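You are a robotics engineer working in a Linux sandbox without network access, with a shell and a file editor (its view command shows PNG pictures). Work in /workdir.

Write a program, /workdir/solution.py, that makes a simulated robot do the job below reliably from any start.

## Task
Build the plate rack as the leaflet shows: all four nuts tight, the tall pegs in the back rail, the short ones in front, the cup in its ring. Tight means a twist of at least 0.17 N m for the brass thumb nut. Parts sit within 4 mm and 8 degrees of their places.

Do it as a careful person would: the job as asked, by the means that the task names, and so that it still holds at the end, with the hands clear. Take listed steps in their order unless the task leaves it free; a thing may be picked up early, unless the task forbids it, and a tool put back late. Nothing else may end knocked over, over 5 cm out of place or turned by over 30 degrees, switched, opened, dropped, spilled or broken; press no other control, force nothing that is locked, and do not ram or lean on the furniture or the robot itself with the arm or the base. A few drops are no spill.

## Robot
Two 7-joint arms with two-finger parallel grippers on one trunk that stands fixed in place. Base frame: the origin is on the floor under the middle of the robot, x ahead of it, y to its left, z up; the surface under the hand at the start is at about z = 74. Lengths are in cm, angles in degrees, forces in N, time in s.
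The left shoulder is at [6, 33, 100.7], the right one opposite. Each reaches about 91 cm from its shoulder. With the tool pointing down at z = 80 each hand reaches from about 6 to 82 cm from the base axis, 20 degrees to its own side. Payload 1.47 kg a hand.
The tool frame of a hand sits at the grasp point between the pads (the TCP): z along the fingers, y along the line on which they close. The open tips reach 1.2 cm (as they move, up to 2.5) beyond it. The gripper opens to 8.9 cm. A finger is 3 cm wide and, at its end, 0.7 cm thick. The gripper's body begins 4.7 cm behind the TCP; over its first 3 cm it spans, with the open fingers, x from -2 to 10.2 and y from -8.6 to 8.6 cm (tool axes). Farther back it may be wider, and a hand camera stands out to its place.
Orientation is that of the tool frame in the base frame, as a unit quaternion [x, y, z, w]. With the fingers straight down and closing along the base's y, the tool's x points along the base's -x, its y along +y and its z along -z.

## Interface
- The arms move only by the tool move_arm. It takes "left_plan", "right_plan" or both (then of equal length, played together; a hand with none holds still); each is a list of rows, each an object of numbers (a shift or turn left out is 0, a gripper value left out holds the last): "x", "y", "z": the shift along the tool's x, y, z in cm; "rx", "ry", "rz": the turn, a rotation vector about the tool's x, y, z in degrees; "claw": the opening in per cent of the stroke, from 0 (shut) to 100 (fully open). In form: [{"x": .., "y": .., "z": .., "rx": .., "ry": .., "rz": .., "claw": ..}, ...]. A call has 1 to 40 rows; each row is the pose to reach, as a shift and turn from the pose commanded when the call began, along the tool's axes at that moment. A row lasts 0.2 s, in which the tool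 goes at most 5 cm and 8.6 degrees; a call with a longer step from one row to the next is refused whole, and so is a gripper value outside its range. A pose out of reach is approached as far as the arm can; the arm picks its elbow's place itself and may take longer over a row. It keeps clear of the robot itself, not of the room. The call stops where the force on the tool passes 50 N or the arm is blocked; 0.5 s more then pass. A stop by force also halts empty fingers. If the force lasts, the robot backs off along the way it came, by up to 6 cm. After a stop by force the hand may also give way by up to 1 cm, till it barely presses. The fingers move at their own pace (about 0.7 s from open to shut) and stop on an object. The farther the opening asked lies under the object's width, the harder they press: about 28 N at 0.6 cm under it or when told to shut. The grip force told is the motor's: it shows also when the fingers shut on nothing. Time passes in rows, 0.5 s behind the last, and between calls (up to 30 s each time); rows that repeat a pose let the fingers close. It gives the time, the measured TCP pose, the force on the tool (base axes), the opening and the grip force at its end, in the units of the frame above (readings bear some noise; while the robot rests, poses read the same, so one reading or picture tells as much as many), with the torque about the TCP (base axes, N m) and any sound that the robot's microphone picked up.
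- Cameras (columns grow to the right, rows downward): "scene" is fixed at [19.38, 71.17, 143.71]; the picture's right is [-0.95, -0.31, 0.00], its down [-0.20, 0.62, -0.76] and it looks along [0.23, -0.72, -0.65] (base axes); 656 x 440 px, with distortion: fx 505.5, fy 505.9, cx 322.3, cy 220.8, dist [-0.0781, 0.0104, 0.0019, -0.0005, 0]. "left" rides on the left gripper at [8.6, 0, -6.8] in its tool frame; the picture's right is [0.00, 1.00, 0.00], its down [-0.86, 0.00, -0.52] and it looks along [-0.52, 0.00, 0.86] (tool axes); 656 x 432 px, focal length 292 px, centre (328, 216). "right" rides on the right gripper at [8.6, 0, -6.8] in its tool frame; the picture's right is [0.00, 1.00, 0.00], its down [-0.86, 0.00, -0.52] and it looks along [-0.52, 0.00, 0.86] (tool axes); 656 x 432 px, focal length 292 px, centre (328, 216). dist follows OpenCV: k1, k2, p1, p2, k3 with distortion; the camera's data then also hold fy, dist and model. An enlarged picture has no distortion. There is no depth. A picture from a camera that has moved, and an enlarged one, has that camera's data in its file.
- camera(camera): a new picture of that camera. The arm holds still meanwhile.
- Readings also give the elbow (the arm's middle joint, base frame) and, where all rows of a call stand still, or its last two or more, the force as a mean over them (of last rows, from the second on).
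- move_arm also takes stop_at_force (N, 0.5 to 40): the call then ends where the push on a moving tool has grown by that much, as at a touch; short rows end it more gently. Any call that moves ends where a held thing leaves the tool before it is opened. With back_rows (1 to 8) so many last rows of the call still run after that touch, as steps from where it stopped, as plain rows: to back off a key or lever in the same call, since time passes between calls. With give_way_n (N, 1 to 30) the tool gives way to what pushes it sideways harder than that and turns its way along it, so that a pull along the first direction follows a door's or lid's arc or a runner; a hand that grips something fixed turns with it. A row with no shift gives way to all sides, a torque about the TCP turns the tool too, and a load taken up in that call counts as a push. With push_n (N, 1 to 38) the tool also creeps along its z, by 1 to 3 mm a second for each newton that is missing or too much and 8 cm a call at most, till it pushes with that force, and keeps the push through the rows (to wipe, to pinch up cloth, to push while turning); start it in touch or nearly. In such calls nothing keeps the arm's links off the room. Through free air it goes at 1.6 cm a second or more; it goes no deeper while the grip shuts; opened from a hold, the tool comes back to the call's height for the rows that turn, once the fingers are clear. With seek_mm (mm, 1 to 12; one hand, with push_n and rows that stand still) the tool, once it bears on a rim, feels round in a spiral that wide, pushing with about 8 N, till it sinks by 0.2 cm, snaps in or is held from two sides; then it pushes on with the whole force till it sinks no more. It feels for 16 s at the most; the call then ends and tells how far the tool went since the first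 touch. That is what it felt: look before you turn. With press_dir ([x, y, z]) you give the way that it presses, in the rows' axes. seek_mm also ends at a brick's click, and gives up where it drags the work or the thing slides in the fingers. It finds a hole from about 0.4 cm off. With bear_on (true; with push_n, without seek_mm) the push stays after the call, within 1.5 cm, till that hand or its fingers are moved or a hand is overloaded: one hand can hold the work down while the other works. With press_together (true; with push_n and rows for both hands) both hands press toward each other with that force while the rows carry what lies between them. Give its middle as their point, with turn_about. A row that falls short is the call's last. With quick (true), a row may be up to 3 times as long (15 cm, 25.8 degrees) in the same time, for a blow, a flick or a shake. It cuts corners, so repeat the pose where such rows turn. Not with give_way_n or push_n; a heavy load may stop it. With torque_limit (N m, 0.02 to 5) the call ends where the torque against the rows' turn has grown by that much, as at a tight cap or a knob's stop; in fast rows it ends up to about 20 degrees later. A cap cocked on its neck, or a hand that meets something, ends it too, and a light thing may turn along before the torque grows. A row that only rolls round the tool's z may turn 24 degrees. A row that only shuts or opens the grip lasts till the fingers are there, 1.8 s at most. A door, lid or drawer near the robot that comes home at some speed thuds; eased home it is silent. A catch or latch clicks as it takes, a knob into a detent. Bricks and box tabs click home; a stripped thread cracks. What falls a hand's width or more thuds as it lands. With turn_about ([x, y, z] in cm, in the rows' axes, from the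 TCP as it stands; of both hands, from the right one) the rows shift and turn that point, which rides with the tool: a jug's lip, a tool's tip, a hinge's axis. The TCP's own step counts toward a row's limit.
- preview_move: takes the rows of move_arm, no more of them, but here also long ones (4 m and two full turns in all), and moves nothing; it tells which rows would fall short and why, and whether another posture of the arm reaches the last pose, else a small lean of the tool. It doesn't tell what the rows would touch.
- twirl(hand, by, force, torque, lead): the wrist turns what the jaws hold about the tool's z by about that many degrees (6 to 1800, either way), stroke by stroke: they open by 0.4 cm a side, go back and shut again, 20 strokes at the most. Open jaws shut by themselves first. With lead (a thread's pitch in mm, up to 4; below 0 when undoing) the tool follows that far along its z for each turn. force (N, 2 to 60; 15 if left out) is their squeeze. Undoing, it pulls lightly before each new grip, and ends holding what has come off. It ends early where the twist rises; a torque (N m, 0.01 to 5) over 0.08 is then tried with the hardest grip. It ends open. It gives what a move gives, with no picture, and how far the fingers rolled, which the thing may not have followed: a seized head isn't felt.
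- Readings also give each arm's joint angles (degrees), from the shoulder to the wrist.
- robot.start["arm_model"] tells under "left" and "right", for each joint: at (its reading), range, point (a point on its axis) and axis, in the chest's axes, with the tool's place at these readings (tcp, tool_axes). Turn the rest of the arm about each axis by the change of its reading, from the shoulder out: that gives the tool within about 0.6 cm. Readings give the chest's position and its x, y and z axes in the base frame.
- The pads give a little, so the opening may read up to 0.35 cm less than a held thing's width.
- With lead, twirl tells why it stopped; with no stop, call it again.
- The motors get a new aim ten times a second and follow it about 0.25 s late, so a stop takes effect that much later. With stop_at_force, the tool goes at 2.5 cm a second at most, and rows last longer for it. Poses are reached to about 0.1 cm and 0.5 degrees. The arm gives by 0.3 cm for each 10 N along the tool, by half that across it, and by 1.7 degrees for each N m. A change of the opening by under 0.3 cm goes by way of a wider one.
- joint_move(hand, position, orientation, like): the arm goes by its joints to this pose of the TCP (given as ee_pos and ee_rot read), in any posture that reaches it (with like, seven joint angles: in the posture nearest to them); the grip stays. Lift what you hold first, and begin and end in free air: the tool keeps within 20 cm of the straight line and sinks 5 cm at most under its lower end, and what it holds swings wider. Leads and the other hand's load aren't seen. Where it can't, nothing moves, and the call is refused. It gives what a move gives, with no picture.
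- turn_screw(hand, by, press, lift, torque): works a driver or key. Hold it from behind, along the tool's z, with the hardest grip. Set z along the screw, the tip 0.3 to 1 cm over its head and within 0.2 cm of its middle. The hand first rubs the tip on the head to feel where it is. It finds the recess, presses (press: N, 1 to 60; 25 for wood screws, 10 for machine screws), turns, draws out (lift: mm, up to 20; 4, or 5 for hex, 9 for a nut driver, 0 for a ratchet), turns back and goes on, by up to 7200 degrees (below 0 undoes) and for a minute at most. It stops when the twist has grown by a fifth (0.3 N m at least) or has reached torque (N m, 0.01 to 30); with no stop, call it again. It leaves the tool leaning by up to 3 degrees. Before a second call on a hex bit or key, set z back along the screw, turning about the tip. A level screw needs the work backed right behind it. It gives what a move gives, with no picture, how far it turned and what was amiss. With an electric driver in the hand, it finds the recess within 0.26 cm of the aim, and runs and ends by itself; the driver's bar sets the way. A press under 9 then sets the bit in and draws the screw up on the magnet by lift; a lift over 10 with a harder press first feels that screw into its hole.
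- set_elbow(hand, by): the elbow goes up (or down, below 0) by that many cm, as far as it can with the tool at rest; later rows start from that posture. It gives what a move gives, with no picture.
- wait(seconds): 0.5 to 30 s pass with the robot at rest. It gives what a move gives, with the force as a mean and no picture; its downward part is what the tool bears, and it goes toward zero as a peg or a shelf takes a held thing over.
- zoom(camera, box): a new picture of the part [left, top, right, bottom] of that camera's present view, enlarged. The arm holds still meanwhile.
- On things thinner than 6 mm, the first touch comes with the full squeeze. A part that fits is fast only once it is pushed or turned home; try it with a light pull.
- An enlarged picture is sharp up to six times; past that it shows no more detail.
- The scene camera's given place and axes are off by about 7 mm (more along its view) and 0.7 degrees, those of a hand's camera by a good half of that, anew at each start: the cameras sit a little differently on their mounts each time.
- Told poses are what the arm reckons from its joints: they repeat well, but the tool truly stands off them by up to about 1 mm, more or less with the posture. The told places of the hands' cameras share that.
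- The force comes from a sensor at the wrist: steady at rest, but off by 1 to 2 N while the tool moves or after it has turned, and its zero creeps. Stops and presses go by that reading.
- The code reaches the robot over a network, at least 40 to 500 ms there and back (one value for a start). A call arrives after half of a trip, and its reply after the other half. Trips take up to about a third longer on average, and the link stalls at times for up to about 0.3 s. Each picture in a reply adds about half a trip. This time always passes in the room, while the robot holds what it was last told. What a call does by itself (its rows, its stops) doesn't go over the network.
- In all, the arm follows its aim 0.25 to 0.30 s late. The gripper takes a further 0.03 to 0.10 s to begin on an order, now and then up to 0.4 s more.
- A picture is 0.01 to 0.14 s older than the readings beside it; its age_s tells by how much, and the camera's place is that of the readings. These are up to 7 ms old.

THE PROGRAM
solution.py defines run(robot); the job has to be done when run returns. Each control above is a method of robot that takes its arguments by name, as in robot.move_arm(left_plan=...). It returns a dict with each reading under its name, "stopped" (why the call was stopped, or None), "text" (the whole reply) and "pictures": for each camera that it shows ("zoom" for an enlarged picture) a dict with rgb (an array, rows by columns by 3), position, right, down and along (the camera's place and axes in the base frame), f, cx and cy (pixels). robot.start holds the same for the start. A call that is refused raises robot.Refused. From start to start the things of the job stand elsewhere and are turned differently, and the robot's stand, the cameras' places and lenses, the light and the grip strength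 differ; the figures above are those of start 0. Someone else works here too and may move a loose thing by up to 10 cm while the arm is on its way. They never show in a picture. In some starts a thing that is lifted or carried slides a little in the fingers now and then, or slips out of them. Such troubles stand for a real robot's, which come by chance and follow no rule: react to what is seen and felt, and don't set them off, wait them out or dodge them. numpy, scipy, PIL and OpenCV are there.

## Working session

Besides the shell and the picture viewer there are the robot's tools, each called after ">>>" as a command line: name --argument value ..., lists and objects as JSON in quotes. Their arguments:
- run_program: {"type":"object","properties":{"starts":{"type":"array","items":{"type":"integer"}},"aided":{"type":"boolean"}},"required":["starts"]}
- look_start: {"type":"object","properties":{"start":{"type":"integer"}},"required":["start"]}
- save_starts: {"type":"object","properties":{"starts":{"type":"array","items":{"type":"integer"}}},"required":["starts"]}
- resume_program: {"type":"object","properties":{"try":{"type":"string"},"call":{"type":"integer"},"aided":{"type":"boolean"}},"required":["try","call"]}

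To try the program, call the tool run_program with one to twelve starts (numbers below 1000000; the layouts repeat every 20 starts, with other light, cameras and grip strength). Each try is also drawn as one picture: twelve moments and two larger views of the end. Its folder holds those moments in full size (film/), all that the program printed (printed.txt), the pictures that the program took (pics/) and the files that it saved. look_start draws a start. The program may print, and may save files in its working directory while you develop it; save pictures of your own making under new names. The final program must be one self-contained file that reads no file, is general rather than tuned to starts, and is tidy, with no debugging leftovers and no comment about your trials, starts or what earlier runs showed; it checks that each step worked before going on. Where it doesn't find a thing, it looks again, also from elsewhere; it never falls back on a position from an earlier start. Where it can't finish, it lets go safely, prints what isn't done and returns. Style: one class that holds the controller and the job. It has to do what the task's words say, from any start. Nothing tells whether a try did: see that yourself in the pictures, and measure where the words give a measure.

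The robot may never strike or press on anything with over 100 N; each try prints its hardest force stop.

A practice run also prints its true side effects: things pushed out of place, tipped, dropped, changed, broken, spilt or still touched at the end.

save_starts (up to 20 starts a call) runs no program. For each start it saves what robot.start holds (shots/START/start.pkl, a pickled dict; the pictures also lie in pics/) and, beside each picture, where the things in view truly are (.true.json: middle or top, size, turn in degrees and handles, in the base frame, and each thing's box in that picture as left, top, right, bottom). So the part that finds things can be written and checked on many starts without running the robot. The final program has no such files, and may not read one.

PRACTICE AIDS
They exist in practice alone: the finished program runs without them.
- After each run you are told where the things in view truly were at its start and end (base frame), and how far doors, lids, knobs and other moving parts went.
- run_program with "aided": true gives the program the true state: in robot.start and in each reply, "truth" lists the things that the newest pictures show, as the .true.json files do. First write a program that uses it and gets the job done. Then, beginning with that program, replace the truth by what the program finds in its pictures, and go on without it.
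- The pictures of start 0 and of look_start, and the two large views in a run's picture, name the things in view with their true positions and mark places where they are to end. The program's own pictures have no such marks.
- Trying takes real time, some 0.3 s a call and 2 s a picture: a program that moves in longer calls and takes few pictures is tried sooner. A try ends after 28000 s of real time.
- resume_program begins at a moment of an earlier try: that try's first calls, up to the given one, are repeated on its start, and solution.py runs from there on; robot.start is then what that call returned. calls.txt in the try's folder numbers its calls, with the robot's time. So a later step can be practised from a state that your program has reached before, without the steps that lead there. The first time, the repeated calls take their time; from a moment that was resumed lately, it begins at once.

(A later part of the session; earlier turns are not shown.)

```bash
cd /workdir; cat src/vision.py
```

```text
"""Builds the plate rack: bearers, rails, nuts, tall pegs, short pegs, cup.

Lengths are in cm, angles in degrees.  A pose is a 4 x 4 matrix; a part's own frame has its origin
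under the part's middle and x along its length.  A stance is (x, y, z, yaw, tilt) of a hand: yaw is
the heading of its camera side, and tilt leans the fingers toward that side.
"""
from contextlib import suppress
from functools import cache
from itertools import combinations, pairwise, product
from types import SimpleNamespace as Record

import cv2
import numpy as np
from numpy.linalg import inv, norm
from scipy.ndimage import gaussian_filter1d
from scipy.optimize import least_squares
from scipy.spatial import cKDTree
from scipy.spatial.transform import Rotation

# The kit.  The board's origin lies amid its four studs, with x toward the ring.
TABLE = 74.0
BOARD_TOP, NOTCH_FLOOR, STUD_TOP = 1.2, 1.2, 5.5
STUD_X, STUD_Y, RING_X, BOARD_MIDDLE = 11.2, 4.2, 17.6, 4.0
PEG_HOLES, PEG_HOLE_DEPTH = (-6.8, -3.4, 0.0, 3.4, 6.8), 1.65
STAND_SLOTS, STAND_ROWS, STAND_FLOOR = (-7.2, -3.6, 0.0, 3.6, 7.2), {'tall peg': -2.8, 'short peg': 2.8}, 0.4
SIZE = {'board': (35.4, 15.4, 1.2), 'stand': (18.0, 9.0, 2.4), 'bearer': (14.0, 2.4, 2.0),
        'rail': (25.6, 2.4, 2.0), 'nut': (2.4, 2.4, 1.47), 'cup': (5.6, 5.6, 9.0),
        'tall peg': (1.2, 1.2, 11.5), 'short peg': (1.2, 1.2, 7.0), 'stud': (0.6, 0.6, STUD_TOP),
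        'leaflet': (43.0, 11.0, 29.5), 'peg top': (1.2, 1.2, 0),
        'frame': (25.6, 10.8, 4.4), 'rack': (25.6, 10.8, 5.87)}  # the board with its rails on; with its nuts too
RAIL_SEATS = [(0, y, BOARD_TOP + NOTCH_FLOOR) for y in (STUD_Y, -STUD_Y)]
NUT_SEATS = [(x, y, SIZE['frame'][2]) for y in (-STUD_Y, STUD_Y) for x in (-STUD_X, STUD_X)]
LEAFLET_LEAN = 0.268
NOTCH_SIDES, COLLAR_RADIUS, COLLAR_HEIGHT = (2.96, 5.44), .72, .5
BARS, PEGS = ('bearer', 'rail'), ('tall peg', 'short peg')

# How the colour inside an edge differs from that outside.
DARK, BLUE, WARM, PALE, ANY = (-.7, -.6, -.3), (-1, 0, 1), (1, 0, -1), (0, .3, .9), (0, 0, 0)


def pose(place=(0, 0, 0), turn=(0, 0, 0)):
    result = np.eye(4)
    result[:3, :3] = Rotation.from_rotvec(np.radians(turn)).as_matrix()
    result[:3, 3] = place
    return result


def place_and_turn(frame):
    return np.r_[frame[:3, 3], Rotation.from_matrix(frame[:3, :3]).as_rotvec(degrees=True)]


def apply(frame, points):
    return np.asarray(points, float) @ frame[:3, :3].T + frame[:3, 3]


def heading(vector):
    return np.degrees(np.arctan2(vector[1], vector[0]))


def wrap(angle, period=360):
    return (angle + period / 2) % period - period / 2


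def tool_pose(stance):
    return pose(stance[:3], (0, 0, stance[3])) @ np.diag([1., -1, -1, 1]) @ pose(turn=(0, stance[4], 0))


def middle_of(kind, frame):
    return apply(frame, (0, 0, SIZE[kind][2] / 2))


def top_of(kind, frame):
    return apply(frame, hull(kind))[:, 2].max()


def upright(frame):
    return frame[2, 2] > .97


def long_heading(kind, frame):
    """The heading along which a part lies."""
    return heading(frame[:, 0 if kind in BARS or abs(frame[2, 2]) > .97 else 2])


def turned(kind, frame, turn):
    """A part's pose, turned about its middle."""
    return frame @ pose((0, 0, SIZE[kind][2] / 2), turn) @ pose((0, 0, -SIZE[kind][2] / 2))


def corners(xs, ys, zs):
    return np.array(list(product(xs, ys, zs)), float)


def finger_reach(opening):
    """How far the fingertips stand beyond the TCP."""
    return np.interp(opening, (0, 2.5, 4.5, 6.5, 8.9), (2.5, 2.5, 2.35, 2.0, 1.2))


@cache
def hull(kind):
    """Points round a part, in its own frame."""
    length, width, height = SIZE[kind]
    if length != width:
        rings = [rectangle(-length / 2, length / 2, width / 2, z, ANY, .8, 0) for z in (0, height)]
    else:
        rings = [circle((0, 0, z), width / 2, ANY, 8 + 4 * int(width)) for z in np.linspace(0, height, int(height) + 2)]
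    return np.vstack(rings)[:, :3]


# Edge models: each row is a point, the edge's direction (inside to its left) and a colour cue.

def circle(middle, radius, cue, count=24):
    angle = np.arange(count) * 2 * np.pi / count
    cos, sin, zero = np.cos(angle), np.sin(angle), 0 * angle
    return np.c_[np.c_[cos, sin, zero] * radius + middle, -sin, cos, zero, np.tile(cue, (count, 1))]


def line(start, end, cue, step=0.5, spare=0.2):
    way = np.subtract(end, start)
    length = norm(way)
    along = np.linspace(spare, length - spare, max(2, int(length / step)))[:, None]
    return np.c_[start + along * way / length, np.tile(np.r_[way / length, cue], (len(along), 1))]


def rectangle(x0, x1, half, z, cue, step=0.5, spare=0.3):
    ends = [(x0, -half, z), (x1, -half, z), (x1, half, z), (x0, half, z)]
    return np.vstack([line(ends[i - 1], ends[i], cue, step, spare) for i in range(4)])


def flanks(x, y, radius, z0, z1, eye, cue, step=0.3):
    """The two sides and the near half of the foot of an upright cylinder, as seen from the eye."""
    toward = eye[:2] - (x, y)
    if norm(toward) < 3 * radius:
        return np.empty((0, 9))
    facing, half = np.radians(heading(toward)), np.arccos(radius / norm(toward))
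    right, left = [(x + radius * np.cos(a), y + radius * np.sin(a)) for a in (facing + half, facing - half)]
    foot = circle((x, y, z0), radius, cue, 60 if radius == .6 else 16)
    return np.vstack([line((*right, z0), (*right, z1), cue, step), line((*left, z1), (*left, z0), cue, step),
                      foot[(foot[:, :2] - (x, y)) @ toward > .3 * radius * norm(toward)]])


def moved_model(model, frame):
    return np.c_[apply(frame, model[:, :3]), model[:, 3:6] @ frame[:3, :3].T, model[:, 6:]]


def edges(kind, eye):
    """The edges by which a part is known, as seen from the eye (both in the part's frame)."""
    length, width, height = SIZE[kind]
    if kind == 'rail':
        parts = [circle((x, 0, height - .05), .64, DARK) for x in PEG_HOLES]
        parts += [circle((x, 0, height), .35, DARK, 16) for x in (-STUD_X, STUD_X)]
        parts += [rectangle(-length / 2, length / 2, width / 2, height, ANY, 1)]
    elif kind == 'frame':
        parts = [moved_model(part, pose(seat)) for seat in RAIL_SEATS for part in edges('rail', eye)]
    elif kind == 'rack':
        parts = [part[abs(part[:, 0]) < STUD_X - 2.5] for part in edges('frame', eye)]
        parts += [moved_model(part, pose(seat)) for seat in NUT_SEATS for part in edges('nut', eye)]
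        parts += [circle((RING_X, 0, 1.8), 3.27, ANY)]
    elif kind == 'bearer':
        holes = np.vstack([circle((x, 0, NOTCH_FLOOR), .35, DARK, 32) for x in (-STUD_Y, STUD_Y)])
        leaves_notch = holes[:, 0] + (eye[0] - holes[:, 0]) * (height - NOTCH_FLOOR) / (eye[2] - NOTCH_FLOOR)
        parts = [holes[abs(abs(leaves_notch) - STUD_Y) < 1.1]]
        parts += [rectangle(a, b, width / 2, height, ANY, .35) for a, b in ((-7, -5.44), (-2.96, 2.96), (5.44, 7))]
    elif kind == 'nut':
        parts = [circle((0, 0, height), .33, DARK), circle((0, 0, height - .05), 1.15, ANY, 32)]
    elif kind == 'cup':
        parts = [circle((0, 0, height), 2.4, DARK, 40), circle((0, 0, height), 2.8, ANY),
                 flanks(0, 0, 2.8, 0, height, eye, ANY, 1)]
    elif kind == 'stand':
        parts = [rectangle(-length / 2, length / 2, width / 2, height, PALE)]
    elif kind == 'leaflet':
        up = np.array([0, LEAFLET_LEAN, 1]) * 12
        left, right = np.array([[-length / 2, 0, 0], [length / 2, 0, 0]])
        parts = [line(left + up, left, PALE), line(left, right, PALE), line(right, right + up, PALE)]
    elif kind == 'board':
        parts = [rectangle(BOARD_MIDDLE - length / 2, BOARD_MIDDLE + length / 2, width / 2, height, BLUE, 1, 1.8),
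                 circle((RING_X, 0, 1.8), 3.27, ANY)]
        parts += [flanks(x, y, .28, BOARD_TOP, STUD_TOP, eye, WARM)
                  for x, y in product((-STUD_X, STUD_X), (-STUD_Y, STUD_Y))]
    elif kind == 'peg top':
        parts = [circle((0, 0, -.06), .56, ANY, 48)]
    else:
        parts = [circle((0, 0, height - .1), .6, ANY, 48), flanks(0, 0, .6, .1, height, eye, WARM, .6)]
    return parts


def cylinder(radius, z0, z1, eye):
    """The outline of a cylinder round the z axis."""
    toward = eye[:2] / norm(eye[:2])
    parts = []
    for z, faces_eye in ((z0, eye[2] < z0), (z1, eye[2] > z1)):
        rim = circle((0, 0, z), radius, ANY, 56 if z1 - z0 > 2 else 32)
        parts.append(rim[rim[:, :2] @ toward * (-1 if faces_eye else 1) > .55 * radius])
    for side in (-1, 1):
        angle = np.radians(heading(toward)) + side * np.arccos(min(1, radius / norm(eye[:2])))
        x, y = radius * np.cos(angle), radius * np.sin(angle)
        parts.append(line((x, y, z0), (x, y, z1), ANY, np.sqrt(z1 - z0) / 6))
    return parts


def prism(profile, half, eye):
    """The edges that a bar shows; its profile runs counterclockwise in x and z."""
    ends = set()
    for (x0, z0), (x1, z1) in pairwise(profile + profile[:1]):
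        faces_eye = (eye[0] - x0) * (z1 - z0) > (eye[2] - z0) * (x1 - x0)
        ends |= {((x0, y, z0), (x1, y, z1)) for y in (-half, half) if faces_eye or eye[1] / y > 1}
        ends |= {((x, -half, z), (x, half, z)) for x, z in ((x0, z0), (x1, z1)) if faces_eye}
    return [line(a, b, ANY, np.sqrt(norm(np.subtract(b, a))) / 3.5) for a, b in sorted(ends)]


def outline(kind, eye):
    """Like edges, but for a part that may lie any way up."""
    length, width, height = SIZE[kind]
    slant = (eye[2] - height / 2) / norm(eye)
    if kind in BARS:
        inner, outer = NOTCH_SIDES
        side = [(length / 2, 0), (length / 2, height)]
        if kind == 'bearer':
            side += [(outer, height), (outer, NOTCH_FLOOR), (inner, NOTCH_FLOOR), (inner, height)]
        parts = prism(side + [(-x, z) for x, z in side[::-1]], width / 2, eye)
        if kind == 'rail' and slant > .2:
            parts += [circle((x, 0, height), .64, ANY, 10) for x in PEG_HOLES]
    elif kind == 'nut':
        parts = cylinder(width / 2, COLLAR_HEIGHT, height, eye)
        if slant < .3:
            parts += cylinder(COLLAR_RADIUS, 0, COLLAR_HEIGHT, eye)
        if abs(slant) > .6:
            parts += [circle((0, 0, height * (slant > 0)), .33, ANY)]
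    else:
        parts = cylinder(width / 2, 0, height, eye)
        if kind == 'cup' and slant > .2:
            parts += [circle((0, 0, height), 2.4, DARK)]
    return parts


def project(view, points):
    local = apply(inv(view.camera), points)
    return view.centre + view.f * local[..., :2] / np.maximum(local[..., 2:], .5)


def colours(image, pixels):
    pixels = pixels.astype(np.float32)
    return cv2.remap(image, pixels[..., 0], pixels[..., 1], cv2.INTER_LINEAR, borderMode=cv2.BORDER_REPLICATE)


def cover(view, points):
    """Marks what lies behind these points as hidden."""
    outline = cv2.convexHull(np.clip(project(view, points), -2e4, 2e4).astype(np.int32))
    cv2.fillConvexPoly(view.clear, outline, 0)


def shown(view, pixels):
    height, width = view.clear.shape
    u, v = np.moveaxis(np.clip(pixels + .5, 0, (width - 1, height - 1)).astype(int), -1, 0)
    return view.clear[v, u] > 0


def make_view(picture, tool, mount, opening):
    rgb = picture['rgb'].astype(np.float32)
    view = Record(rgb=rgb, tool=tool, camera=tool @ mount, f=picture['f'],
                  centre=np.array([picture['cx'], picture['cy']]) - .5, clear=np.zeros(rgb.shape[:2], np.uint8))
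    view.clear[4:-4, 4:-4] = 1
    tip, inner = finger_reach(opening), opening / 2 - .15
    for side in (-1, 1):
        pad = np.vstack([corners((-1.6, 1.6), (inner, inner + .9), (tip,)),
                         corners((-1.6, 1.6), (inner, inner + 1.5), (tip - 4,))])
        link = np.vstack([corners((-1.6, 1.6), (inner, inner + 2), (tip - 4,)),
                          corners((-1.9, 1.9), (1, inner + 4.5), (tip - 7, -8))])
        for points in (pad, link):
            cover(view, apply(tool, points * (1, side, 1)))
    return view


def match_edges(view, model, frame, reach):
    """Seeks each model edge in the picture, up to reach cm across it."""
    points = apply(frame, model[:, :3])
    pixels = project(view, points)
    seen = shown(view, pixels)
    if seen.sum() < 8:
        return None
    model, points, pixels = model[seen], points[seen], pixels[seen]
    tangent = project(view, points + .01 * model[:, 3:6] @ frame[:3, :3].T) - pixels
    tangent /= norm(tangent, axis=1, keepdims=True) + 1e-12
    inward = tangent[:, ::-1] * (1, -1)
    scale = view.f / apply(inv(view.camera), points)[:, 2]
    span = np.maximum(reach * scale, 2.5)
    blur = max(.6, .012 * np.median(scale), np.median(span) / 12)
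    step = blur / 1.5
    count = int(np.percentile(span, 80) / step) + 5
    offsets = np.arange(-count, count + 1) * step
    across = pixels[:, None] + offsets[:, None] * inward[:, None]
    lanes = np.array([colours(view.rgb, across + s * blur * tangent[:, None]) for s in (-2, -1, 0, 1, 2)])
    lanes *= 3.8 / (lanes.mean(axis=(0, 2, 3), keepdims=True) + 30)
    slope = gaussian_filter1d(lanes.mean(axis=0), 1.5, axis=1, order=1)
    slope_along = gaussian_filter1d(lanes[3:].sum(axis=0) - lanes[:2].sum(axis=0), 1.5, axis=1) / 9
    cue = model[:, 6:]
    strength = np.where(cue.any(axis=1, keepdims=True), np.einsum('nkc,nc->nk', slope, cue), norm(slope, axis=2))
    before, here, after = strength[:, :-2], strength[:, 1:-1], strength[:, 2:]
    window = np.maximum(1 - (offsets[1:-1] / (1.2 * span[:, None])) ** 2, 0)
    merit = here * window * (here > before) * (here >= after)
    best = np.arange(len(model)), merit.argmax(axis=1)
    bend = np.minimum(before[best] - 2 * here[best] + after[best], -1e-9)
    shift = offsets[1:-1][best[1]] + step * np.clip((before[best] - after[best]) / (2 * bend), -1, 1)
    shift += np.clip(slope[best].mean(axis=1), -.7, .7)  # light bleeds over an edge's dark side
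    parallel = abs(np.sum(slope[best] * slope_along[best], axis=1)) < .45 * np.sum(slope[best] ** 2, axis=1)
    return Record(view=view, points=model[:, :3], pixels=pixels + shift[:, None] * inward, inward=inward, scale=scale,
                  weight=np.clip((merit[best] - .025) / .06, 0, 1) * np.where(parallel, 1, .15), seen=seen)


def misfit(match, frame):
    """How far the matched edges lie from the model's, in pixels."""
    return np.sum((match.pixels - project(match.view, apply(frame, match.points))) * match.inward, axis=1)


def fit(view, kind, frame, loose, reaches=(.6, .3, .15, .1), model=edges, more_views=()):
    """Moves a part's pose onto its edges; loose says how far each of its six freedoms may be off."""
    basis, pivot = np.diag(loose)[np.nonzero(loose)], pose((0, 0, SIZE[kind][2] / (1 if model is edges else 2)))
    change = np.zeros(len(basis))

    def moved(amounts):
        return frame @ pivot @ pose(*(amounts @ basis).reshape(2, 3)) @ inv(pivot)

    def errors(amounts):
        return np.concatenate([misfit(match, moved(amounts)) for match in matches])

    for reach in reaches:
        now = moved(change)
        matches = [match_edges(one, np.vstack(model(kind, apply(inv(now), one.camera[:3, 3]))), now, reach)
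                   for one in (view, *more_views)]
        if None in matches:
            return Record(pose=frame, share=0, seen=0, match=None)
        scale, weight = np.hstack([(match.scale, match.weight) for match in matches])
        noise = np.hypot(.4, (.025 if model is edges and kind != 'peg top' else .04) * scale)
        for narrowing in (1, .6, .35):
            error = errors(change)
            slopes = np.column_stack([(error - errors(change + 1e-3 * unit)) * 1e3 for unit in np.eye(len(basis))])
            limit = np.maximum(narrowing * reach * scale, noise)
            weighted = slopes.T * weight / (1 + (error / limit) ** 2) ** 2 / (2 * limit) ** 2
            change += np.linalg.solve(weighted @ slopes + np.eye(len(basis)), weighted @ error - change)
    good = (abs(errors(change)) < 2.5 * noise) & (weight > .2)
    matches[0].good = good[:len(matches[0].points)]
    return Record(pose=moved(change), share=good.mean(), seen=min(match.seen.mean() for match in matches), match=matches[0])


def plan_slopes(view, z, cue, cell, blur):
    """The picture laid onto a level: the places of its cells and the cue's slope, as complex numbers up to 1.

    Without a cue the slope is squared, so that it is the same whichever side of an edge is the brighter.
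    """
    height = view.camera[2, 3] - z
    middle, radius = view.camera[:2, 3] + view.camera[:2, 2] * height, min(45, (1.5 if any(cue) else .9) * height)
    span = np.arange(-radius, radius, cell)
    places = np.stack(np.broadcast_arrays(middle[0] + span, middle[1] + span[:, None], z), axis=-1)
    pixels = project(view, places)
    down, across = np.gradient(cv2.GaussianBlur(np.log(colours(view.rgb, pixels) + 20), (0, 0), blur), axis=(0, 1))
    slope = (across + 1j * down) * 2.5 * blur
    slope, faint = (slope @ np.float32(cue), .08) if any(cue) else (np.mean(slope ** 2, axis=2), .012)
    return places, slope / (abs(slope) + faint) * shown(view, pixels)


def outline_score(slope, model, cell):
    """How well the slopes point into an outline, for each place of it."""
    half = int(abs(model[:, :2]).max() / cell) + 2
    kernel = np.zeros((2 * half + 1, 2 * half + 1), np.complex64)
    column, row = np.round(model[:, :2].T / cell).astype(int) + half
    np.add.at(kernel, (row, column), (1j * model[:, 3] - model[:, 4]) ** (1 if model[0, 6:].any() else 2) / len(model))
    return sum(cv2.filter2D(part(slope), -1, part(kernel), borderType=cv2.BORDER_CONSTANT) for part in (np.real, np.imag))


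def peaks(score, least, apart):
    found = np.argwhere((score > least) & (score >= cv2.dilate(score, np.ones((apart, apart)))))
    return sorted(map(tuple, found), key=lambda cell: -score[cell])


def rounds(view, z, radius, cue=DARK):
    """Middles of round things on a level, the clearest first."""
    cell = .09 if radius < 1 else .14
    places, slope = plan_slopes(view, z, cue, cell, 1.2)
    score = outline_score(slope, circle((0, 0, 0), radius, cue, 96), cell)
    return [places[at] for at in peaks(score, .5 if any(cue) else .25, 9)[:40]]


def outlines(view, model, yaws, level=TABLE, cell=.35, count=4):
    """Poses on a level at which a flat outline may lie."""
    places, slope = plan_slopes(view, level + model[0, 2], model[0, 6:], cell, 1.3)
    scores = [outline_score(slope, moved_model(model, pose(turn=(0, 0, yaw))), cell) for yaw in yaws]
    best = np.take(yaws, np.argmax(scores, axis=0))
    return [pose((*places[at][:2], level), (0, 0, best[at]))
            for at in peaks(np.max(scores, axis=0), .3, int(3.2 / cell))[:count]]


def guesses(view, kind, level):
    """Rough poses at which a part of this kind may stand on a level."""
    length, width, height = SIZE[kind]
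    if kind == 'leaflet':
        foot = line((-length / 2, 0, 0), (length / 2, 0, 0), PALE, .3)
        return [frame @ pose((x, 0, 0)) for frame in outlines(view, foot, range(-120, -58, 2)) for x in range(-4, 5)]
    if kind in ('board', 'stand'):
        top = rectangle(-length / 2, length / 2, width / 2, height, BLUE if kind == 'board' else PALE, .3)
        origin = pose((-BOARD_MIDDLE if kind == 'board' else 0, 0, 0))
        return [frame @ pose(turn=(0, 0, yaw)) @ origin
                for frame in outlines(view, top, range(0, 180, 3)) for yaw in (0, 180)]
    if kind in ('nut', 'cup'):
        return [pose((x, y, level)) for x, y, _ in rounds(view, level + height, .33 if kind == 'nut' else 2.4)]
    z, radius, apart = (height, .64, 13.6) if kind == 'rail' else (NOTCH_FLOOR, .35, 2 * STUD_Y)
    return [pose((*(a + b)[:2] / 2, level), (0, 0, heading(b - a)))
            for a, b in combinations(rounds(view, level + z, radius), 2) if abs(norm(b - a) / apart - 1) < .05]


def stray_guesses(view, kind, level, count):
    """Rough poses at which a part of this kind may lie on a level, any way up."""
    _, width, height = SIZE[kind]
    if kind in PEGS:
        standing = [pose((x, y, level)) for x, y, _ in rounds(view, level + height, .56, ANY)[:count]]
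    else:
        standing = guesses(view, kind, level)[:2 * count]
    lying = turned(kind, pose((0, 0, (width - height) / 2)), (90, 0, 0) if kind in BARS else (0, 90, 0))
    shape = moved_model(np.vstack(outline(kind, apply(inv(lying), (0, 0, 99)))), lying)
    found = outlines(view, shape, range(0, 360, 10) if kind == 'nut' else range(0, 180, 3), level,
                     .15 if kind in PEGS + ('nut',) else .25, count)
    turns = [(roll, 0, 0) for roll in range(0, 360, 45)] if kind in BARS else \
        [(0, pitch, 0) for pitch in ((0, -12, 12, -24, 24) if kind in PEGS else (0, 180))]
    return (standing + [turned(kind, frame, (0, 180, 0)) for frame in standing if kind == 'nut'] +
            [turned(kind, frame @ lying, turn) for frame in found for turn in turns])


def warm_coloured(view, kind, frame):
    """Whether a supposed stray part looks like wood or brass all along."""
    spots = apply(frame, np.vstack(outline(kind, apply(inv(frame), view.camera[:3, 3])))[:, :3])
    pixels = project(view, .6 * spots + .4 * middle_of(kind, frame))
    red, _, blue = np.median(colours(view.rgb, pixels[None])[0], axis=0)
    return blue < (1.05 if kind == 'nut' else .8) * red and red > (.25 if kind == 'bearer' else .5) * np.median(view.rgb[..., 0])


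def right_colour(view, kind, frame):
    """Whether the top of a supposed part has the tint of its material."""
    radius, least, most = {'nut': (.75, (.72, .2), (1.1, 1.1)), 'cup': (2.6, (.6, .2), (1, .8)),
                           'stand': (1.5, (.85, .7), (1.2, 1.3)), 'leaflet': (0, (.85, .7), (1.2, 1.3))}.get(kind, (1, 0, 9))
    spots = line((-15, .3, 1.1), (15, .3, 1.1), ANY) if kind == 'leaflet' else circle((0, 0, SIZE[kind][2]), radius, ANY)
    pixels = project(view, apply(frame, spots[:, :3]))
    colour = np.median(colours(view.rgb, pixels[None])[0], axis=0) + 1
    return np.all(colour[1:] / colour[0] > least) and np.all(colour[1:] / colour[0] < most)


def upright_freedom(kind, height=0.):
    """The freedoms of a part that stands on something level."""
    return 1, 1, height, 0, 0, 0 if SIZE[kind][0] == SIZE[kind][1] else 10


def stray_freedom(kind, scale=1.):
    return np.multiply((.6, .6, .6, 8, 4, 4) if kind in BARS else (.6, .6, .6, 6, 6, 0), scale)


def convincing(kind, result, seen=.5, expected=False):
    """Whether enough edges were in view and were met; less will do for a part that is expected there."""
    return result.seen > seen and result.share > CONVINCING_SHARE[kind] - .12 * expected


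def detect(view, kind, level=TABLE, height_doubt=0.):
    """Poses of all parts of a kind that the view shows, the clearest first."""
    fits = [fit(view, kind, guess, upright_freedom(kind, height_doubt)) for guess in guesses(view, kind, level)]
    found = []
    for one in sorted(fits, key=lambda one: -one.share * one.seen):
        apart = all(norm(one.pose[:2, 3] - other[:2, 3]) > .9 * SIZE[kind][1] for other in found)
        if apart and convincing(kind, one) and right_colour(view, kind, one.pose):
            found.append(pose((*one.pose[:2, 3], level), (0, 0, heading(one.pose[:, 0]))))
    return found


CONVINCING_SHARE = {'board': .62, 'stand': .55, 'leaflet': .6, 'bearer': .76, 'rail': .76, 'nut': .78, 'cup': .76,
                    'frame': .7, 'rack': .7, 'peg top': .62, 'tall peg': .8, 'short peg': .8, 'stray': .72}
NOMINAL_MOUNT = pose((8.65, 0, -6.76), (0, -31.13, 0)) @ pose(turn=(0, 0, 90))


def refine_mount(mount, sightings, rails):
    """Solves for a camera's mount and the rails' poses from pairs of a rail's number and its matched edges."""
    def unpack(values):
        return (mount @ pose(values[:3], values[3:6]),
                [rail @ pose((x, y, 0), (0, 0, yaw)) for rail, (x, y, yaw) in zip(rails, values[6:].reshape(-1, 3))])

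    def errors(values):
        trial_mount, trial_rails = unpack(values)
        result = []
        for number, match in sightings:
            match.view.camera = match.view.tool @ trial_mount
            result.append((misfit(match, trial_rails[number]) / match.scale)[match.good])
        return np.concatenate(result + [values[:6] * .3])

    solution = least_squares(errors, np.zeros(6 + 3 * len(rails)), loss='soft_l1', f_scale=.05)
    return (*unpack(solution.x), solution.fun[:-6].std())
```

```bash
cd /workdir; sed -n 1,480p src/control.py
```

```text
# The arm and the hand.
STROKE = 8.9
NEAREST_WRIST, FARTHEST_WRIST = 15.5, 63.3
LEAST_TILT, MOST_TILT = -32, 64
KIT_HALF_WIDTH, FRONT_LANE = 47, -15
# How high over its seat a part first meets its studs, its hole or its ring.
ENTRY = {'bearer': 4.3, 'rail': 3.1, 'nut': 1.1, 'tall peg': PEG_HOLE_DEPTH, 'short peg': PEG_HOLE_DEPTH, 'cup': .6}
PLAY = {'bearer': .9, 'rail': .9, 'nut': .9, 'tall peg': .9, 'short peg': .9, 'cup': 1.4}
NUT_PITCH, NUT_GRIP_HEIGHT = .1, 2.85
# Twists in N m: the one that shows that a nut has come down, and those tried in turn to tighten it.
SNUG_TWIST, TIGHT_TWISTS = .14, (.27, .23, .2)


@cache
def hand_boxes(opening):
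    """Boxes (low corner, high corner) that hold the fingers, the gripper and its camera, in tool axes."""
    tip, half = finger_reach(opening), opening / 2
    knuckle = max(5.5, half + 4.15)
    boxes = [((-2, -knuckle, -11), (2, knuckle, -4.7)), ((-4, -5.2, -30), (4, 5.2, -8.5)),
             ((6.5, -2.1, -10.5), (10.5, 2.1, -5.3)), ((3, -1.5, -15), (8, 1.5, -8))]
    for side, (thick, z0, z1) in product((-1, 1), ((.8, tip - 1.8, tip), (1.3, tip - 3.8, tip - 1.8),
                                                   (2.4, tip - 5, tip - 3.8), (3.3, -5, tip - 5))):
        y0, y1 = sorted((side * half, side * (half + thick)))
        boxes.append(((-1.5, y0, z0), (1.5, y1, z1)))
    return np.array(boxes)


@cache
def hand_corners(opening):
    return np.vstack([corners(*box.T) for box in hand_boxes(opening)])


def grip_stance(kind, frame, yaw, tilt, shift):
    """The stance in which the fingers hold a part, shifted along it by so much from the usual spot."""
    _, width, height = SIZE[kind]
    sin, cos = np.sin(np.radians(tilt)), np.cos(np.radians(tilt))
    if kind in BARS or upright(frame):
        along = frame[:3, 0] * np.sign(frame[:3, 0] @ pose(turn=(0, 0, yaw))[:3, 0])
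        above = max(height - 1, .35 + 2.5 * cos + 1.5 * abs(sin)) - height / 2
        return np.r_[middle_of(kind, frame) + shift * along + (0, 0, above), yaw, tilt]
    spot, bite = apply(frame, (0, 0, max(height - 2, .9) + shift)), 1.6 if kind == 'cup' else .45
    room = min(width / 2, spot[2] - apply(frame, hull(kind))[:, 2].min()) - .12
    aside = np.clip((1.5 * abs(sin) + bite * cos - room) / max(abs(sin), .1), 0, 1.4) * np.sign(sin)
    return np.r_[apply(tool_pose((*spot, yaw, tilt)), (aside, 0, bite - finger_reach(width))), yaw, tilt]


def grip_on(kind, frame, stance):
    """The part's pose in tool axes once the fingers have shut on it in this stance."""
    x, _, z = (pose(turn=(0, 0, -stance[3])) @ frame)[:3, 0 if kind in BARS else 2]
    pitch = wrap(heading((x, -z)), 180) if kind in BARS else heading((z, x))
    middle = apply(inv(tool_pose(stance)), middle_of(kind, frame)) * (1, 0, 1)
    return pose(middle) @ inv(tool_pose((0, 0, 0, 0, stance[4] + pitch))) @ pose((0, 0, -SIZE[kind][2] / 2))


def placing_stance(kind, grip, target, yaw):
    """The stance that stands a part on target, as upright as the hand can tilt."""
    stance = np.r_[0, 0, 0, yaw, np.clip(heading((-grip[2, 2], grip[0, 2])), -MOST_TILT, MOST_TILT + 4)]
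    if kind in BARS:
        stance[3] += wrap(heading(target[:, 0]) - heading((tool_pose(stance) @ grip)[:, 0]), 180)
    stance[:3] = target[:3, 3] - (tool_pose(stance) @ grip)[:3, 3]
    load = np.vstack([apply(grip, hull(kind)), hand_corners(SIZE[kind][1])])
    return raised(stance, max(0, TABLE - apply(tool_pose(stance), load)[:, 2].min()))


def steps(start, end, stride=4., turn=7.5):
    """Stances from just after start to end, one for each row."""
    way = np.subtract(end, start)
    count = int(max(norm(way[:3]) / stride, norm(way[3:]) / turn)) + 1
    return list(np.linspace(start, end, count + 1)[1:])


def raised(stance, by):
    return stance + np.array([0, 0, by, 0, 0])


def rack_plan():
    """The parts in the leaflet's order, each with its seat in the board's frame."""
    peg_floor = SIZE['frame'][2] - PEG_HOLE_DEPTH
    plan = [('bearer', pose((x, 0, BOARD_TOP), (0, 0, 90))) for x in (STUD_X, -STUD_X)]
    plan += [('rail', pose(seat)) for seat in RAIL_SEATS]
    plan += [('nut', pose(seat)) for seat in NUT_SEATS]
    plan += [(kind, pose((x, y, peg_floor))) for kind, y in zip(PEGS, (STUD_Y, -STUD_Y)) for x in PEG_HOLES]
    plan += [('cup', pose((RING_X, 0, BOARD_TOP)))]
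    return [Record(kind=kind, local=local, done=False) for kind, local in plan]


class RackBuilder:
    """Finds the kit's parts with the hand cameras and fits them one by one.

    A step that goes wrong raises LookupError and is tried anew; RuntimeError ends the job.
    """

    def __init__(self, robot):
        self.robot = robot
        self.reading = dict(robot.start)
        self.shoulders = {hand: np.add(robot.start['chest position'], model['point'][0])
                          for hand, model in robot.start['arm_model'].items() if hand in ('left', 'right')}
        self.mounts = {}
        self.hand = 'right'
        self.aim = self.stance = None
        self.take_bearings()
        self.board = self.workplace = self.leaflet = self.stand = None
        self.loose = {kind: [] for kind in ENTRY}
        self.filled_slots = {kind: list(STAND_SLOTS) for kind in PEGS}
        self.seats = rack_plan()
        self.held = self.mislaid = None

    # Readings and moves

    def call(self, control, **arguments):
        reply = getattr(self.robot, control)(**arguments)
        self.reading.update(reply)
        return reply

    def read(self, name):
        return self.reading[f'{self.hand}_{name}']

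    def tool(self):
        return pose(self.read('ee_pos'), Rotation.from_quat(self.read('ee_rot')).as_rotvec(degrees=True))

    def bearing(self, place, hand=None):
        return heading(place[:3] - self.shoulders[hand or self.hand])

    def wrist_roll(self):
        """The last joint's angle, counted the same way round as the yaw."""
        return self.read('joint angles')[6] * (1 if self.hand == 'left' else -1)

    def take_bearings(self):
        """Takes the measured pose as the commanded one."""
        self.aim = tool = self.tool()
        rough_yaw = self.bearing(tool[:, 3]) + self.wrist_roll()
        yaw = rough_yaw + wrap(heading((-tool[1, 1], tool[0, 1])) - rough_yaw)
        self.stance = np.r_[tool[:3, 3], yaw, heading((-tool[2, 2], tool[2, 0]))]

    def play(self, stances, openings=(), **options):
        """Moves through stances, one a row, and keeps track of the commanded pose; tells why it stopped."""
        while stances:
            count = 1
            while count < min(40, len(stances)) and abs(stances[count][3] - self.stance[3]) < 172:
                count += 1
            rows = []
            for stance in stances[:count]:
                aim = self.aim.copy() if np.allclose(stance[3:], self.stance[3:]) else tool_pose(stance)
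                aim[:3, 3] = stance[:3]
                rows.append(dict(zip(('x', 'y', 'z', 'rx', 'ry', 'rz'), place_and_turn(inv(self.aim) @ aim).tolist())))
            for row, opening in zip(rows, openings):
                row['claw'] = min(100., 100 * float(opening) / STROKE)
            stopped = self.call('move_arm', **{f'{self.hand}_plan': rows}, **options)['stopped']
            if stopped and "row's line" in stopped and np.allclose(stances[count - 1][3:], self.stance[3:]):
                way = stances[count - 1][:3] - self.stance[:3]
                self.stance[:3] += way * (way @ (self.tool()[:3, 3] - self.stance[:3])) / (way @ way + 1e-9)
                self.aim[:3, 3] = self.stance[:3]
            elif stopped:
                self.take_bearings()
            if stopped:
                return stopped
            self.aim, self.stance = aim, stances[count - 1].copy()
            stances, openings = stances[count:], openings[count:]
        return None

    def glide(self, stances, opening=None):
        """Moves through free air and makes sure that the hand got there with what it holds."""
        stopped = self.play(stances + stances[-1:] * 2, () if opening is None else (opening,))
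        self.check_hold()
        if stopped:
            raise LookupError(f'the arm was held up on its way ({stopped})')
        return self.settle()

    def settle(self):
        """With the hand free, draws the reckoned command toward the measured pose; tells whether they were near."""
        error = place_and_turn(inv(self.aim) @ self.tool())
        if norm(error[:3]) > .25 or norm(error[3:]) > .9:
            self.take_bearings()
        else:
            self.aim = self.aim @ pose(.4 * error[:3], .2 * error[3:])
            self.stance[:3] = self.aim[:3, 3]
        return norm(error[:3]) < 1 and norm(error[3:]) < 3

    def lower(self, by, force=6, stride=.25, gentle=0.):
        """Goes straight down, the first stretch of it gently, until something pushes back."""
        middle, end = raised(self.stance, -gentle), raised(self.stance, -by)
        return self.play(steps(self.stance, middle, .08) + steps(middle, end, stride) + [end], stop_at_force=force)

    def set_opening(self, opening):
        self.play([self.stance] * 2, (opening,))

    def check_hold(self):
        if self.held and self.read('opening') < SIZE[self.held.kind][1] - .55:
            kind, self.held, self.mislaid = self.held.kind, None, self.stance[:2].copy()
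            raise LookupError(f'the {kind} slipped out of the fingers')

    def part_pose(self):
        return self.tool() @ self.held.grip

    # What stands where, and how to get round it

    def things(self):
        """(kind, pose) of all that is known to stand on the table, the board aside."""
        found = [(kind, frame) for kind, frames in self.loose.items() for frame in frames]
        if self.board is not None:
            found += [(seat.kind, self.board @ seat.local) for seat in self.seats if seat.done]
            found += [('stud', self.board @ pose((x, y, 0))) for x in (-STUD_X, STUD_X) for y in (-STUD_Y, STUD_Y)]
        if self.stand is not None:
            found += [('stand', self.stand)]
            found += [(kind, self.slot_pose(kind, slot)) for kind in PEGS for slot in self.filled_slots[kind]]
        return found

    def slot_pose(self, kind, slot):
        return self.stand @ pose((slot, STAND_ROWS[kind], STAND_FLOOR))

    def others(self, kind=None, frame=None):
        return [(other, at) for other, at in self.things() if other != kind or norm(at[:2, 3] - frame[:2, 3]) > 1]

    def obstacles(self, kind=None, frame=None):
        """Points on all known things but the given one."""
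        return np.vstack([apply(at, hull(other)) for other, at in self.others(kind, frame)] + [np.zeros((1, 3))])

    def room_behind(self, stance, opening):
        """How far the hand stays off the leaflet and the wall, which is no nearer than the leaflet's stand is deep."""
        points = apply(tool_pose(stance), hand_corners(opening))
        if self.held:
            points = np.vstack([points, apply(tool_pose(stance) @ self.held.grip, hull(self.held.kind))])
        if self.leaflet is None:
            return (self.board[0, 3] + 14 if self.board is not None else 55) - points[:, 0].max()
        width, depth, height = SIZE['leaflet']
        x, y, z = apply(inv(self.leaflet), points).T
        beside = np.maximum(np.minimum(abs(x) - width / 2 - .5, KIT_HALF_WIDTH - abs(x)), 0) + np.maximum(z - height - .5, 0)
        return min((LEAFLET_LEAN * z - y + 2 * beside).min(), self.leaflet[0, 3] + depth - points[:, 0].max())

    def stretch(self, stance, hand=None):
        """The distance from the shoulder to the wrist."""
        tool = tool_pose(stance)
        way = apply(tool, (0, 0, -24.7)) - self.shoulders[hand or self.hand]
        along = way @ tool[:3, 2]
        return np.hypot(along, norm(way - along * tool[:3, 2]) - 7.6)

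    def strain(self, stance, opening, obstacles, hand=None):
        """What speaks against a stance: reach, wrist roll and nearness to other things."""
        stretch, roll = self.stretch(stance, hand), abs(stance[3] - self.bearing(stance, hand))
        tool, boxes = tool_pose(stance), hand_boxes(opening)
        local = apply(inv(tool), obstacles)
        local = local[(abs(local - (3, 0, -13)) < (9.5, 10, 18)).all(axis=1), None]
        outside = np.maximum(boxes[:, 0] - local, local - boxes[:, 1])
        gap = (norm(np.maximum(outside, 0), axis=2) + np.minimum(outside.max(axis=2), 0)).min(initial=9)
        behind, under = self.room_behind(stance, opening), apply(tool, hand_corners(opening)[:32])[:, 2].min() - TABLE
        excess = np.maximum([stretch - 53, stretch - 61.5, 24 - stretch, 17 - stretch, roll - 90, roll - 135,
                             1.5 - gap, .3 - gap, 2.5 - behind, .8 - behind, 2.2 - under], 0)
        return np.sum((excess / (6, .2, 5, .5, 25, 3, .8, .08, 1.2, .08, .25)) ** 2)

    def unwound(self, stance, hand=None):
        """The same stance, with the yaw that the wrist can roll to."""
        bearing = self.bearing(stance, hand)
        return np.r_[stance[:3], bearing + wrap(stance[3] - bearing), stance[4]]

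    def within_reach(self, stance, opening, margin):
        """The stance, shifted on its level as far as the arm's length and the wall demand."""
        stance = stance.copy()
        stance[0] -= max(0, margin - self.room_behind(stance, opening))
        outward = stance[:2] - self.shoulders[self.hand][:2]
        for _ in range(3):
            stretch = self.stretch(stance)
            stance[:2] += outward / norm(outward) * (np.clip(stretch, NEAREST_WRIST, FARTHEST_WRIST) - stretch)
        return stance

    def travel_height(self, start, end, opening):
        """The TCP's height at which the hand and its load pass over everything between two stances."""
        obstacles, height = self.obstacles(), 0
        load = hand_corners(opening)
        if self.held:
            load = np.vstack([load, apply(self.held.grip, hull(self.held.kind))[::3]])
        tree = cKDTree(obstacles[:, :2])
        for stance in steps(start, end, 2., 12.):
            points = apply(tool_pose(stance), load)
            for point, near in zip(points, tree.query_ball_point(points[:, :2], 3.5)):
                top = obstacles[near, 2].max(initial=TABLE + (1.5 if self.held else 6))
                height = max(height, top + 1.8 + stance[2] - point[2])
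        return height

    def route(self, goal, opening):
        """The corners of a way up, across and down; a load goes round in front of the board if that keeps it lower."""
        start = self.stance.copy()
        if norm((goal - start)[[0, 1, 3, 4]]) < 1.5:
            return [start, goal]
        ways = [[start, goal]]
        if self.held:
            lane = [np.r_[end[:3] + self.board[:3, 1] * min(0, FRONT_LANE - apply(inv(self.board), end[:3])[1]), end[3:]]
                    for end in (start, goal)]
            ways.append([start, *lane, goal])
        heights = [max(self.travel_height(a, b, opening) for a, b in pairwise(way)) for way in ways]
        height, way = min(zip(heights, ways), key=lambda choice: choice[0] + 1.5 * len(choice[1]))
        return [start] + [raised(corner, max(0, height - corner[2])) for corner in way] + [goal]

    def travel(self, goal, opening=None):
        """Goes to a stance, clear of all that is known."""
        width = round(max(self.read('opening'), opening or 0), 1)
        if self.room_behind(goal, opening or width) < min(.2, self.room_behind(self.stance, width) - .1):
            raise LookupError('there is no room for the hand before the leaflet')
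        for _ in range(2):
            ends = [(end[:3], self.room_behind(end, width)) for end in (self.stance, goal)]
            stances = [self.stance]
            for a, b in pairwise(self.route(goal, width)):
                for stance in steps(a, b, 3.5 if norm((b - a)[:2]) > 1 else 2.5):
                    margin = min([2.5] + [room + .3 * max(0, norm(stance[:3] - end) - 4) for end, room in ends])
                    stances += steps(stances[-1], self.within_reach(stance, width, margin), 4.6, 8.)
            arrived = self.glide(stances[1:], opening)
            if not arrived or abs(self.wrist_roll() - self.stance[3] + self.bearing(self.stance)) > 25:
                if self.stretch(self.stance) > 30:
                    self.call('set_elbow', hand=self.hand, by=25)
                    self.check_hold()
            if arrived:
                return
            self.take_bearings()
        raise LookupError('the arm did not get to where it was sent')

    def rise(self):
        self.travel(self.within_reach(raised(self.stance, max(0, 102 - self.stance[2])), 3, 0))

    def park(self):
        side = np.sign(self.shoulders[self.hand][1])
        self.rise()
        self.travel(np.array([32, 60 * side, 106, 46 * side, 0]))

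    def untwist(self):
        """Brings an upper arm that has wound itself up back to its plain posture."""
        if abs(self.read('joint angles')[2]) > 60:
            self.rise()
            self.travel(np.r_[self.shoulders[self.hand][:2] + (34, 0), 106, 0, 0])
            with suppress(self.robot.Refused):
                self.call('joint_move', hand=self.hand, position=self.read('ee_pos'), orientation=self.read('ee_rot'),
                          like=[0, -25, 0, 125, 0, 80, 0])
            self.take_bearings()

    def use(self, hand):
        """Makes this the working hand; the other one goes out of its way."""
        if hand != self.hand:
            self.park()
            self.hand = hand
            self.take_bearings()

    # Looking

    def look(self, points=None):
        """A view from the working hand, enlarged round the given points."""
        mount = self.mounts.get(self.hand, NOMINAL_MOUNT)
        whole = self.robot.start['pictures'][self.hand]
        size = np.array(whole['rgb'].shape[1::-1])
        half = size / 2
        if points is not None:
            pixels = np.clip(project(make_view(whole, self.tool(), mount, 0), points), 0, size)
            half = size / 2 * np.clip(((np.ptp(pixels, axis=0) + 24) / size).max(), 1 / 6, 1)
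            middle = np.clip((pixels.min(axis=0) + pixels.max(axis=0)) / 2, half, size - half)
        if half[0] > .45 * size[0]:
            picture = self.robot.camera(camera=self.hand)['pictures'][self.hand]
        else:
            box = np.r_[middle - half, middle + half].round().astype(int).tolist()
            picture = self.robot.zoom(camera=self.hand, box=box)['pictures']['zoom']
        return make_view(picture, self.tool(), mount, self.read('opening'))

    def unhidden(self, view, kind, frame, top=None):
        """The view without what the held part and higher things hide of this part."""
        view = Record(**{**vars(view), 'clear': view.clear.copy()})
        things = self.others(kind, frame)
        if self.held and self.held.kind != kind:
            things.append((self.held.kind, view.tool @ self.held.grip))
        for other, at in things:
            if top_of(other, at) > (top or top_of(kind, frame)) + .3 and (kind, other) != ('board', 'stud'):
                cover(view, apply(at, hull(other) * (1 + .4 / np.array(SIZE[other])) - (0, 0, .2)))
        return view

    def view_from_above(self, place, distance, yaw=None, points=None):
        """Takes the camera to where it looks down on a place, with the given yaw if that comes easily."""
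        obstacles, choices = self.obstacles(), []
        for roll, tilt in product(range(-120, 121, 20), (0, 15, 30, 45)):
            stance = np.r_[0, 0, 0, self.bearing(place) + roll, tilt]
            stance[:3] = place[:3] - apply(tool_pose(stance) @ NOMINAL_MOUNT, (0, -.2 * distance, distance))
            wish = abs(stance[3] - self.stance[3]) / 150 if yaw is None else abs(wrap(stance[3] - yaw)) / 25
            choices.append((self.strain(stance, STROKE, obstacles) + wish + ((tilt - 20) / 30) ** 2, stance))
        stance = self.within_reach(min(choices, key=lambda choice: choice[0])[1], STROKE, 1)
        stance[2] = max(stance[2], self.travel_height(stance, stance, STROKE))
        self.travel(stance, None if self.held else STROKE)
        view = self.look(points)
        if self.leaflet is not None:
            width, _, height = SIZE['leaflet']
            cover(view, apply(self.leaflet, [(x * width, LEAFLET_LEAN * z, z) for x in (-.5, .5) for z in (1.5, height)]))
        return view

    def is_new(self, kind, frame):
        """Whether a part lies within this kit's share of the table, and not where one is known to be."""
        middle = middle_of(kind, frame)
        alike = [middle_of(other, at) for other, at in self.things() if other == kind or {other, kind} == set(PEGS)]
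        return abs(middle[1] - self.workplace[1]) < KIT_HALF_WIDTH + 8 and all(norm((middle - other)[:2]) > 1.8 for other in alike)

    def take_stock(self, view, kinds):
        """Notes the parts that a view shows standing on the table; gives the new ones."""
        found = [(kind, frame) for kind in kinds for frame in detect(view, kind) if self.is_new(kind, frame)]
        for kind, frame in found:
            self.loose[kind].append(frame)
        log('stock', [(k, place_and_turn(f)[[0, 1, 5]]) for k, f in found])  #D
        return found

    def strays_in(self, kind, views, levels, count):
        """Fits of unknown parts that lie any way up on or near the given levels, the best first."""
        results = []
        for level in np.add(TABLE, levels):
            first, *more = [self.unhidden(view, kind, pose(), level + 1) for view in views]
            results += [fit(first, kind, guess, stray_freedom(kind), (.7, .35, .15), outline, more)
                        for guess in stray_guesses(first, kind, level, count)]
        found = []
        for result in sorted(results, key=lambda result: -result.share - .25 * result.seen):
            apart = all(norm(middle_of(kind, result.pose - other.pose)[:2]) > 2.5 for other in found)
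            if (apart and convincing('stray', result, .45, True) and self.is_new(kind, result.pose)
                    and warm_coloured(views[0], kind, result.pose)):
                found.append(result)
        log('strays', len(views), [(np.r_[middle_of(kind, r.pose), r.pose[2, 2], r.share, r.seen]) for r in found[:4]])  #D
        return found

    def take_strays(self, view, kind, checked):
        """Checks from two sides whatever in a view may be a stray part, and notes the first one that is."""
        for rough in self.strays_in(kind, [view], (0, 1.2, 2.8, 4.4), 8)[:3]:
            middle, distance = middle_of(kind, rough.pose), 19 + max(SIZE[kind]) / 3
            if sum(norm((middle - other)[:2]) < 2 for other in checked) > 1:
                continue
            checked.append(middle)
            points = np.vstack([apply(rough.pose, hull(kind)) + shift for shift in product((-2, 2), repeat=3)])
            across = pose(middle, (0, 0, long_heading(kind, rough.pose)))
            views = [self.view_from_above(apply(across, (0, side * distance, 0)), distance, None, points) for side in (-.3, .3)]
            for result in self.strays_in(kind, views, np.arange(0, 5.1, .625), 3)[:1]:
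                if convincing('stray', result, .45):
                    self.loose[kind].append(result.pose)
                    return [result.pose]
        return []

    def search(self, name, finds, first=()):
        """Looks at the given places, then all over the table, until finds(view) gives something."""
        origin = np.array([48, 12, TABLE]) if self.workplace is None else self.workplace
        around = [origin + (x, y, 0) for x, y in ((-13, 0), (0, 0), (-13, 25), (4, 27), (-13, -22), (3, -27), (-13, -38))]
        around.sort(key=lambda place: norm(place - (first[0] if len(first) else origin)))
        for distance, turn in ((30 if self.mounts else 38, None), (25 if self.mounts else 38, -70)):
            for place in list(first) + around:
                found = finds(self.view_from_above(place, distance, turn and self.bearing(place) + turn))
                if len(found):
                    return found
        raise RuntimeError(f'no {name} is to be seen')

    def find_board(self):
        known = [] if self.board is None else [apply(self.board, (BOARD_MIDDLE, 0, 0))]
        self.board = self.search('board', self.boards_in, known)[0]

    def stage(self):
        """What the board looks like by now."""
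        missing = {seat.kind for seat in self.seats if not seat.done}
        return 'board' if 'rail' in missing else 'frame' if 'nut' in missing else 'rack'

    def boards_in(self, view):
        """Poses of the board in a view, reckoning with what has been fitted onto it."""
        before, stage, results = self.board, self.stage(), []
        for self.board in guesses(view, 'board', TABLE):
            freedom = upright_freedom('board', 0 if self.hand in self.mounts else 1)
            results.append(fit(self.unhidden(view, stage, self.board), stage, self.board, freedom))
        self.board = before
        results.sort(key=lambda result: -result.share)
        return [pose((*result.pose[:2, 3], TABLE), (0, 0, heading(result.pose[:, 0])))
                for result in results if convincing(stage, result, .25) and (before is None or (
                    result.pose[:, 0] @ before[:, 0] > .5 and norm(result.pose[:, 3] - before[:, 3]) < 14))]

    def leaflets_in(self, view):
        return [frame for frame in detect(view, 'leaflet') if apply(inv(frame), self.board[:3, 3])[1] < -SIZE['board'][1] / 2]

    def find_stand(self):
        """Finds the pegs' stand, and which of its rows holds the tall ones."""
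        def stands_in(view):
            found = []
            for guess in guesses(view, 'stand', TABLE):
                stand = fit(view, 'stand', guess, upright_freedom('stand'))
                tops = [pose((slot, STAND_ROWS[kind], STAND_FLOOR + SIZE[kind][2]))
                        for kind in PEGS for slot in self.filled_slots[kind]]
                if convincing('stand', stand, .4, True):
                    pegs = [fit(view, 'peg top', stand.pose @ top, (.3, .3, 0, 0, 0, 0), (.4, .15)).share for top in tops]
```

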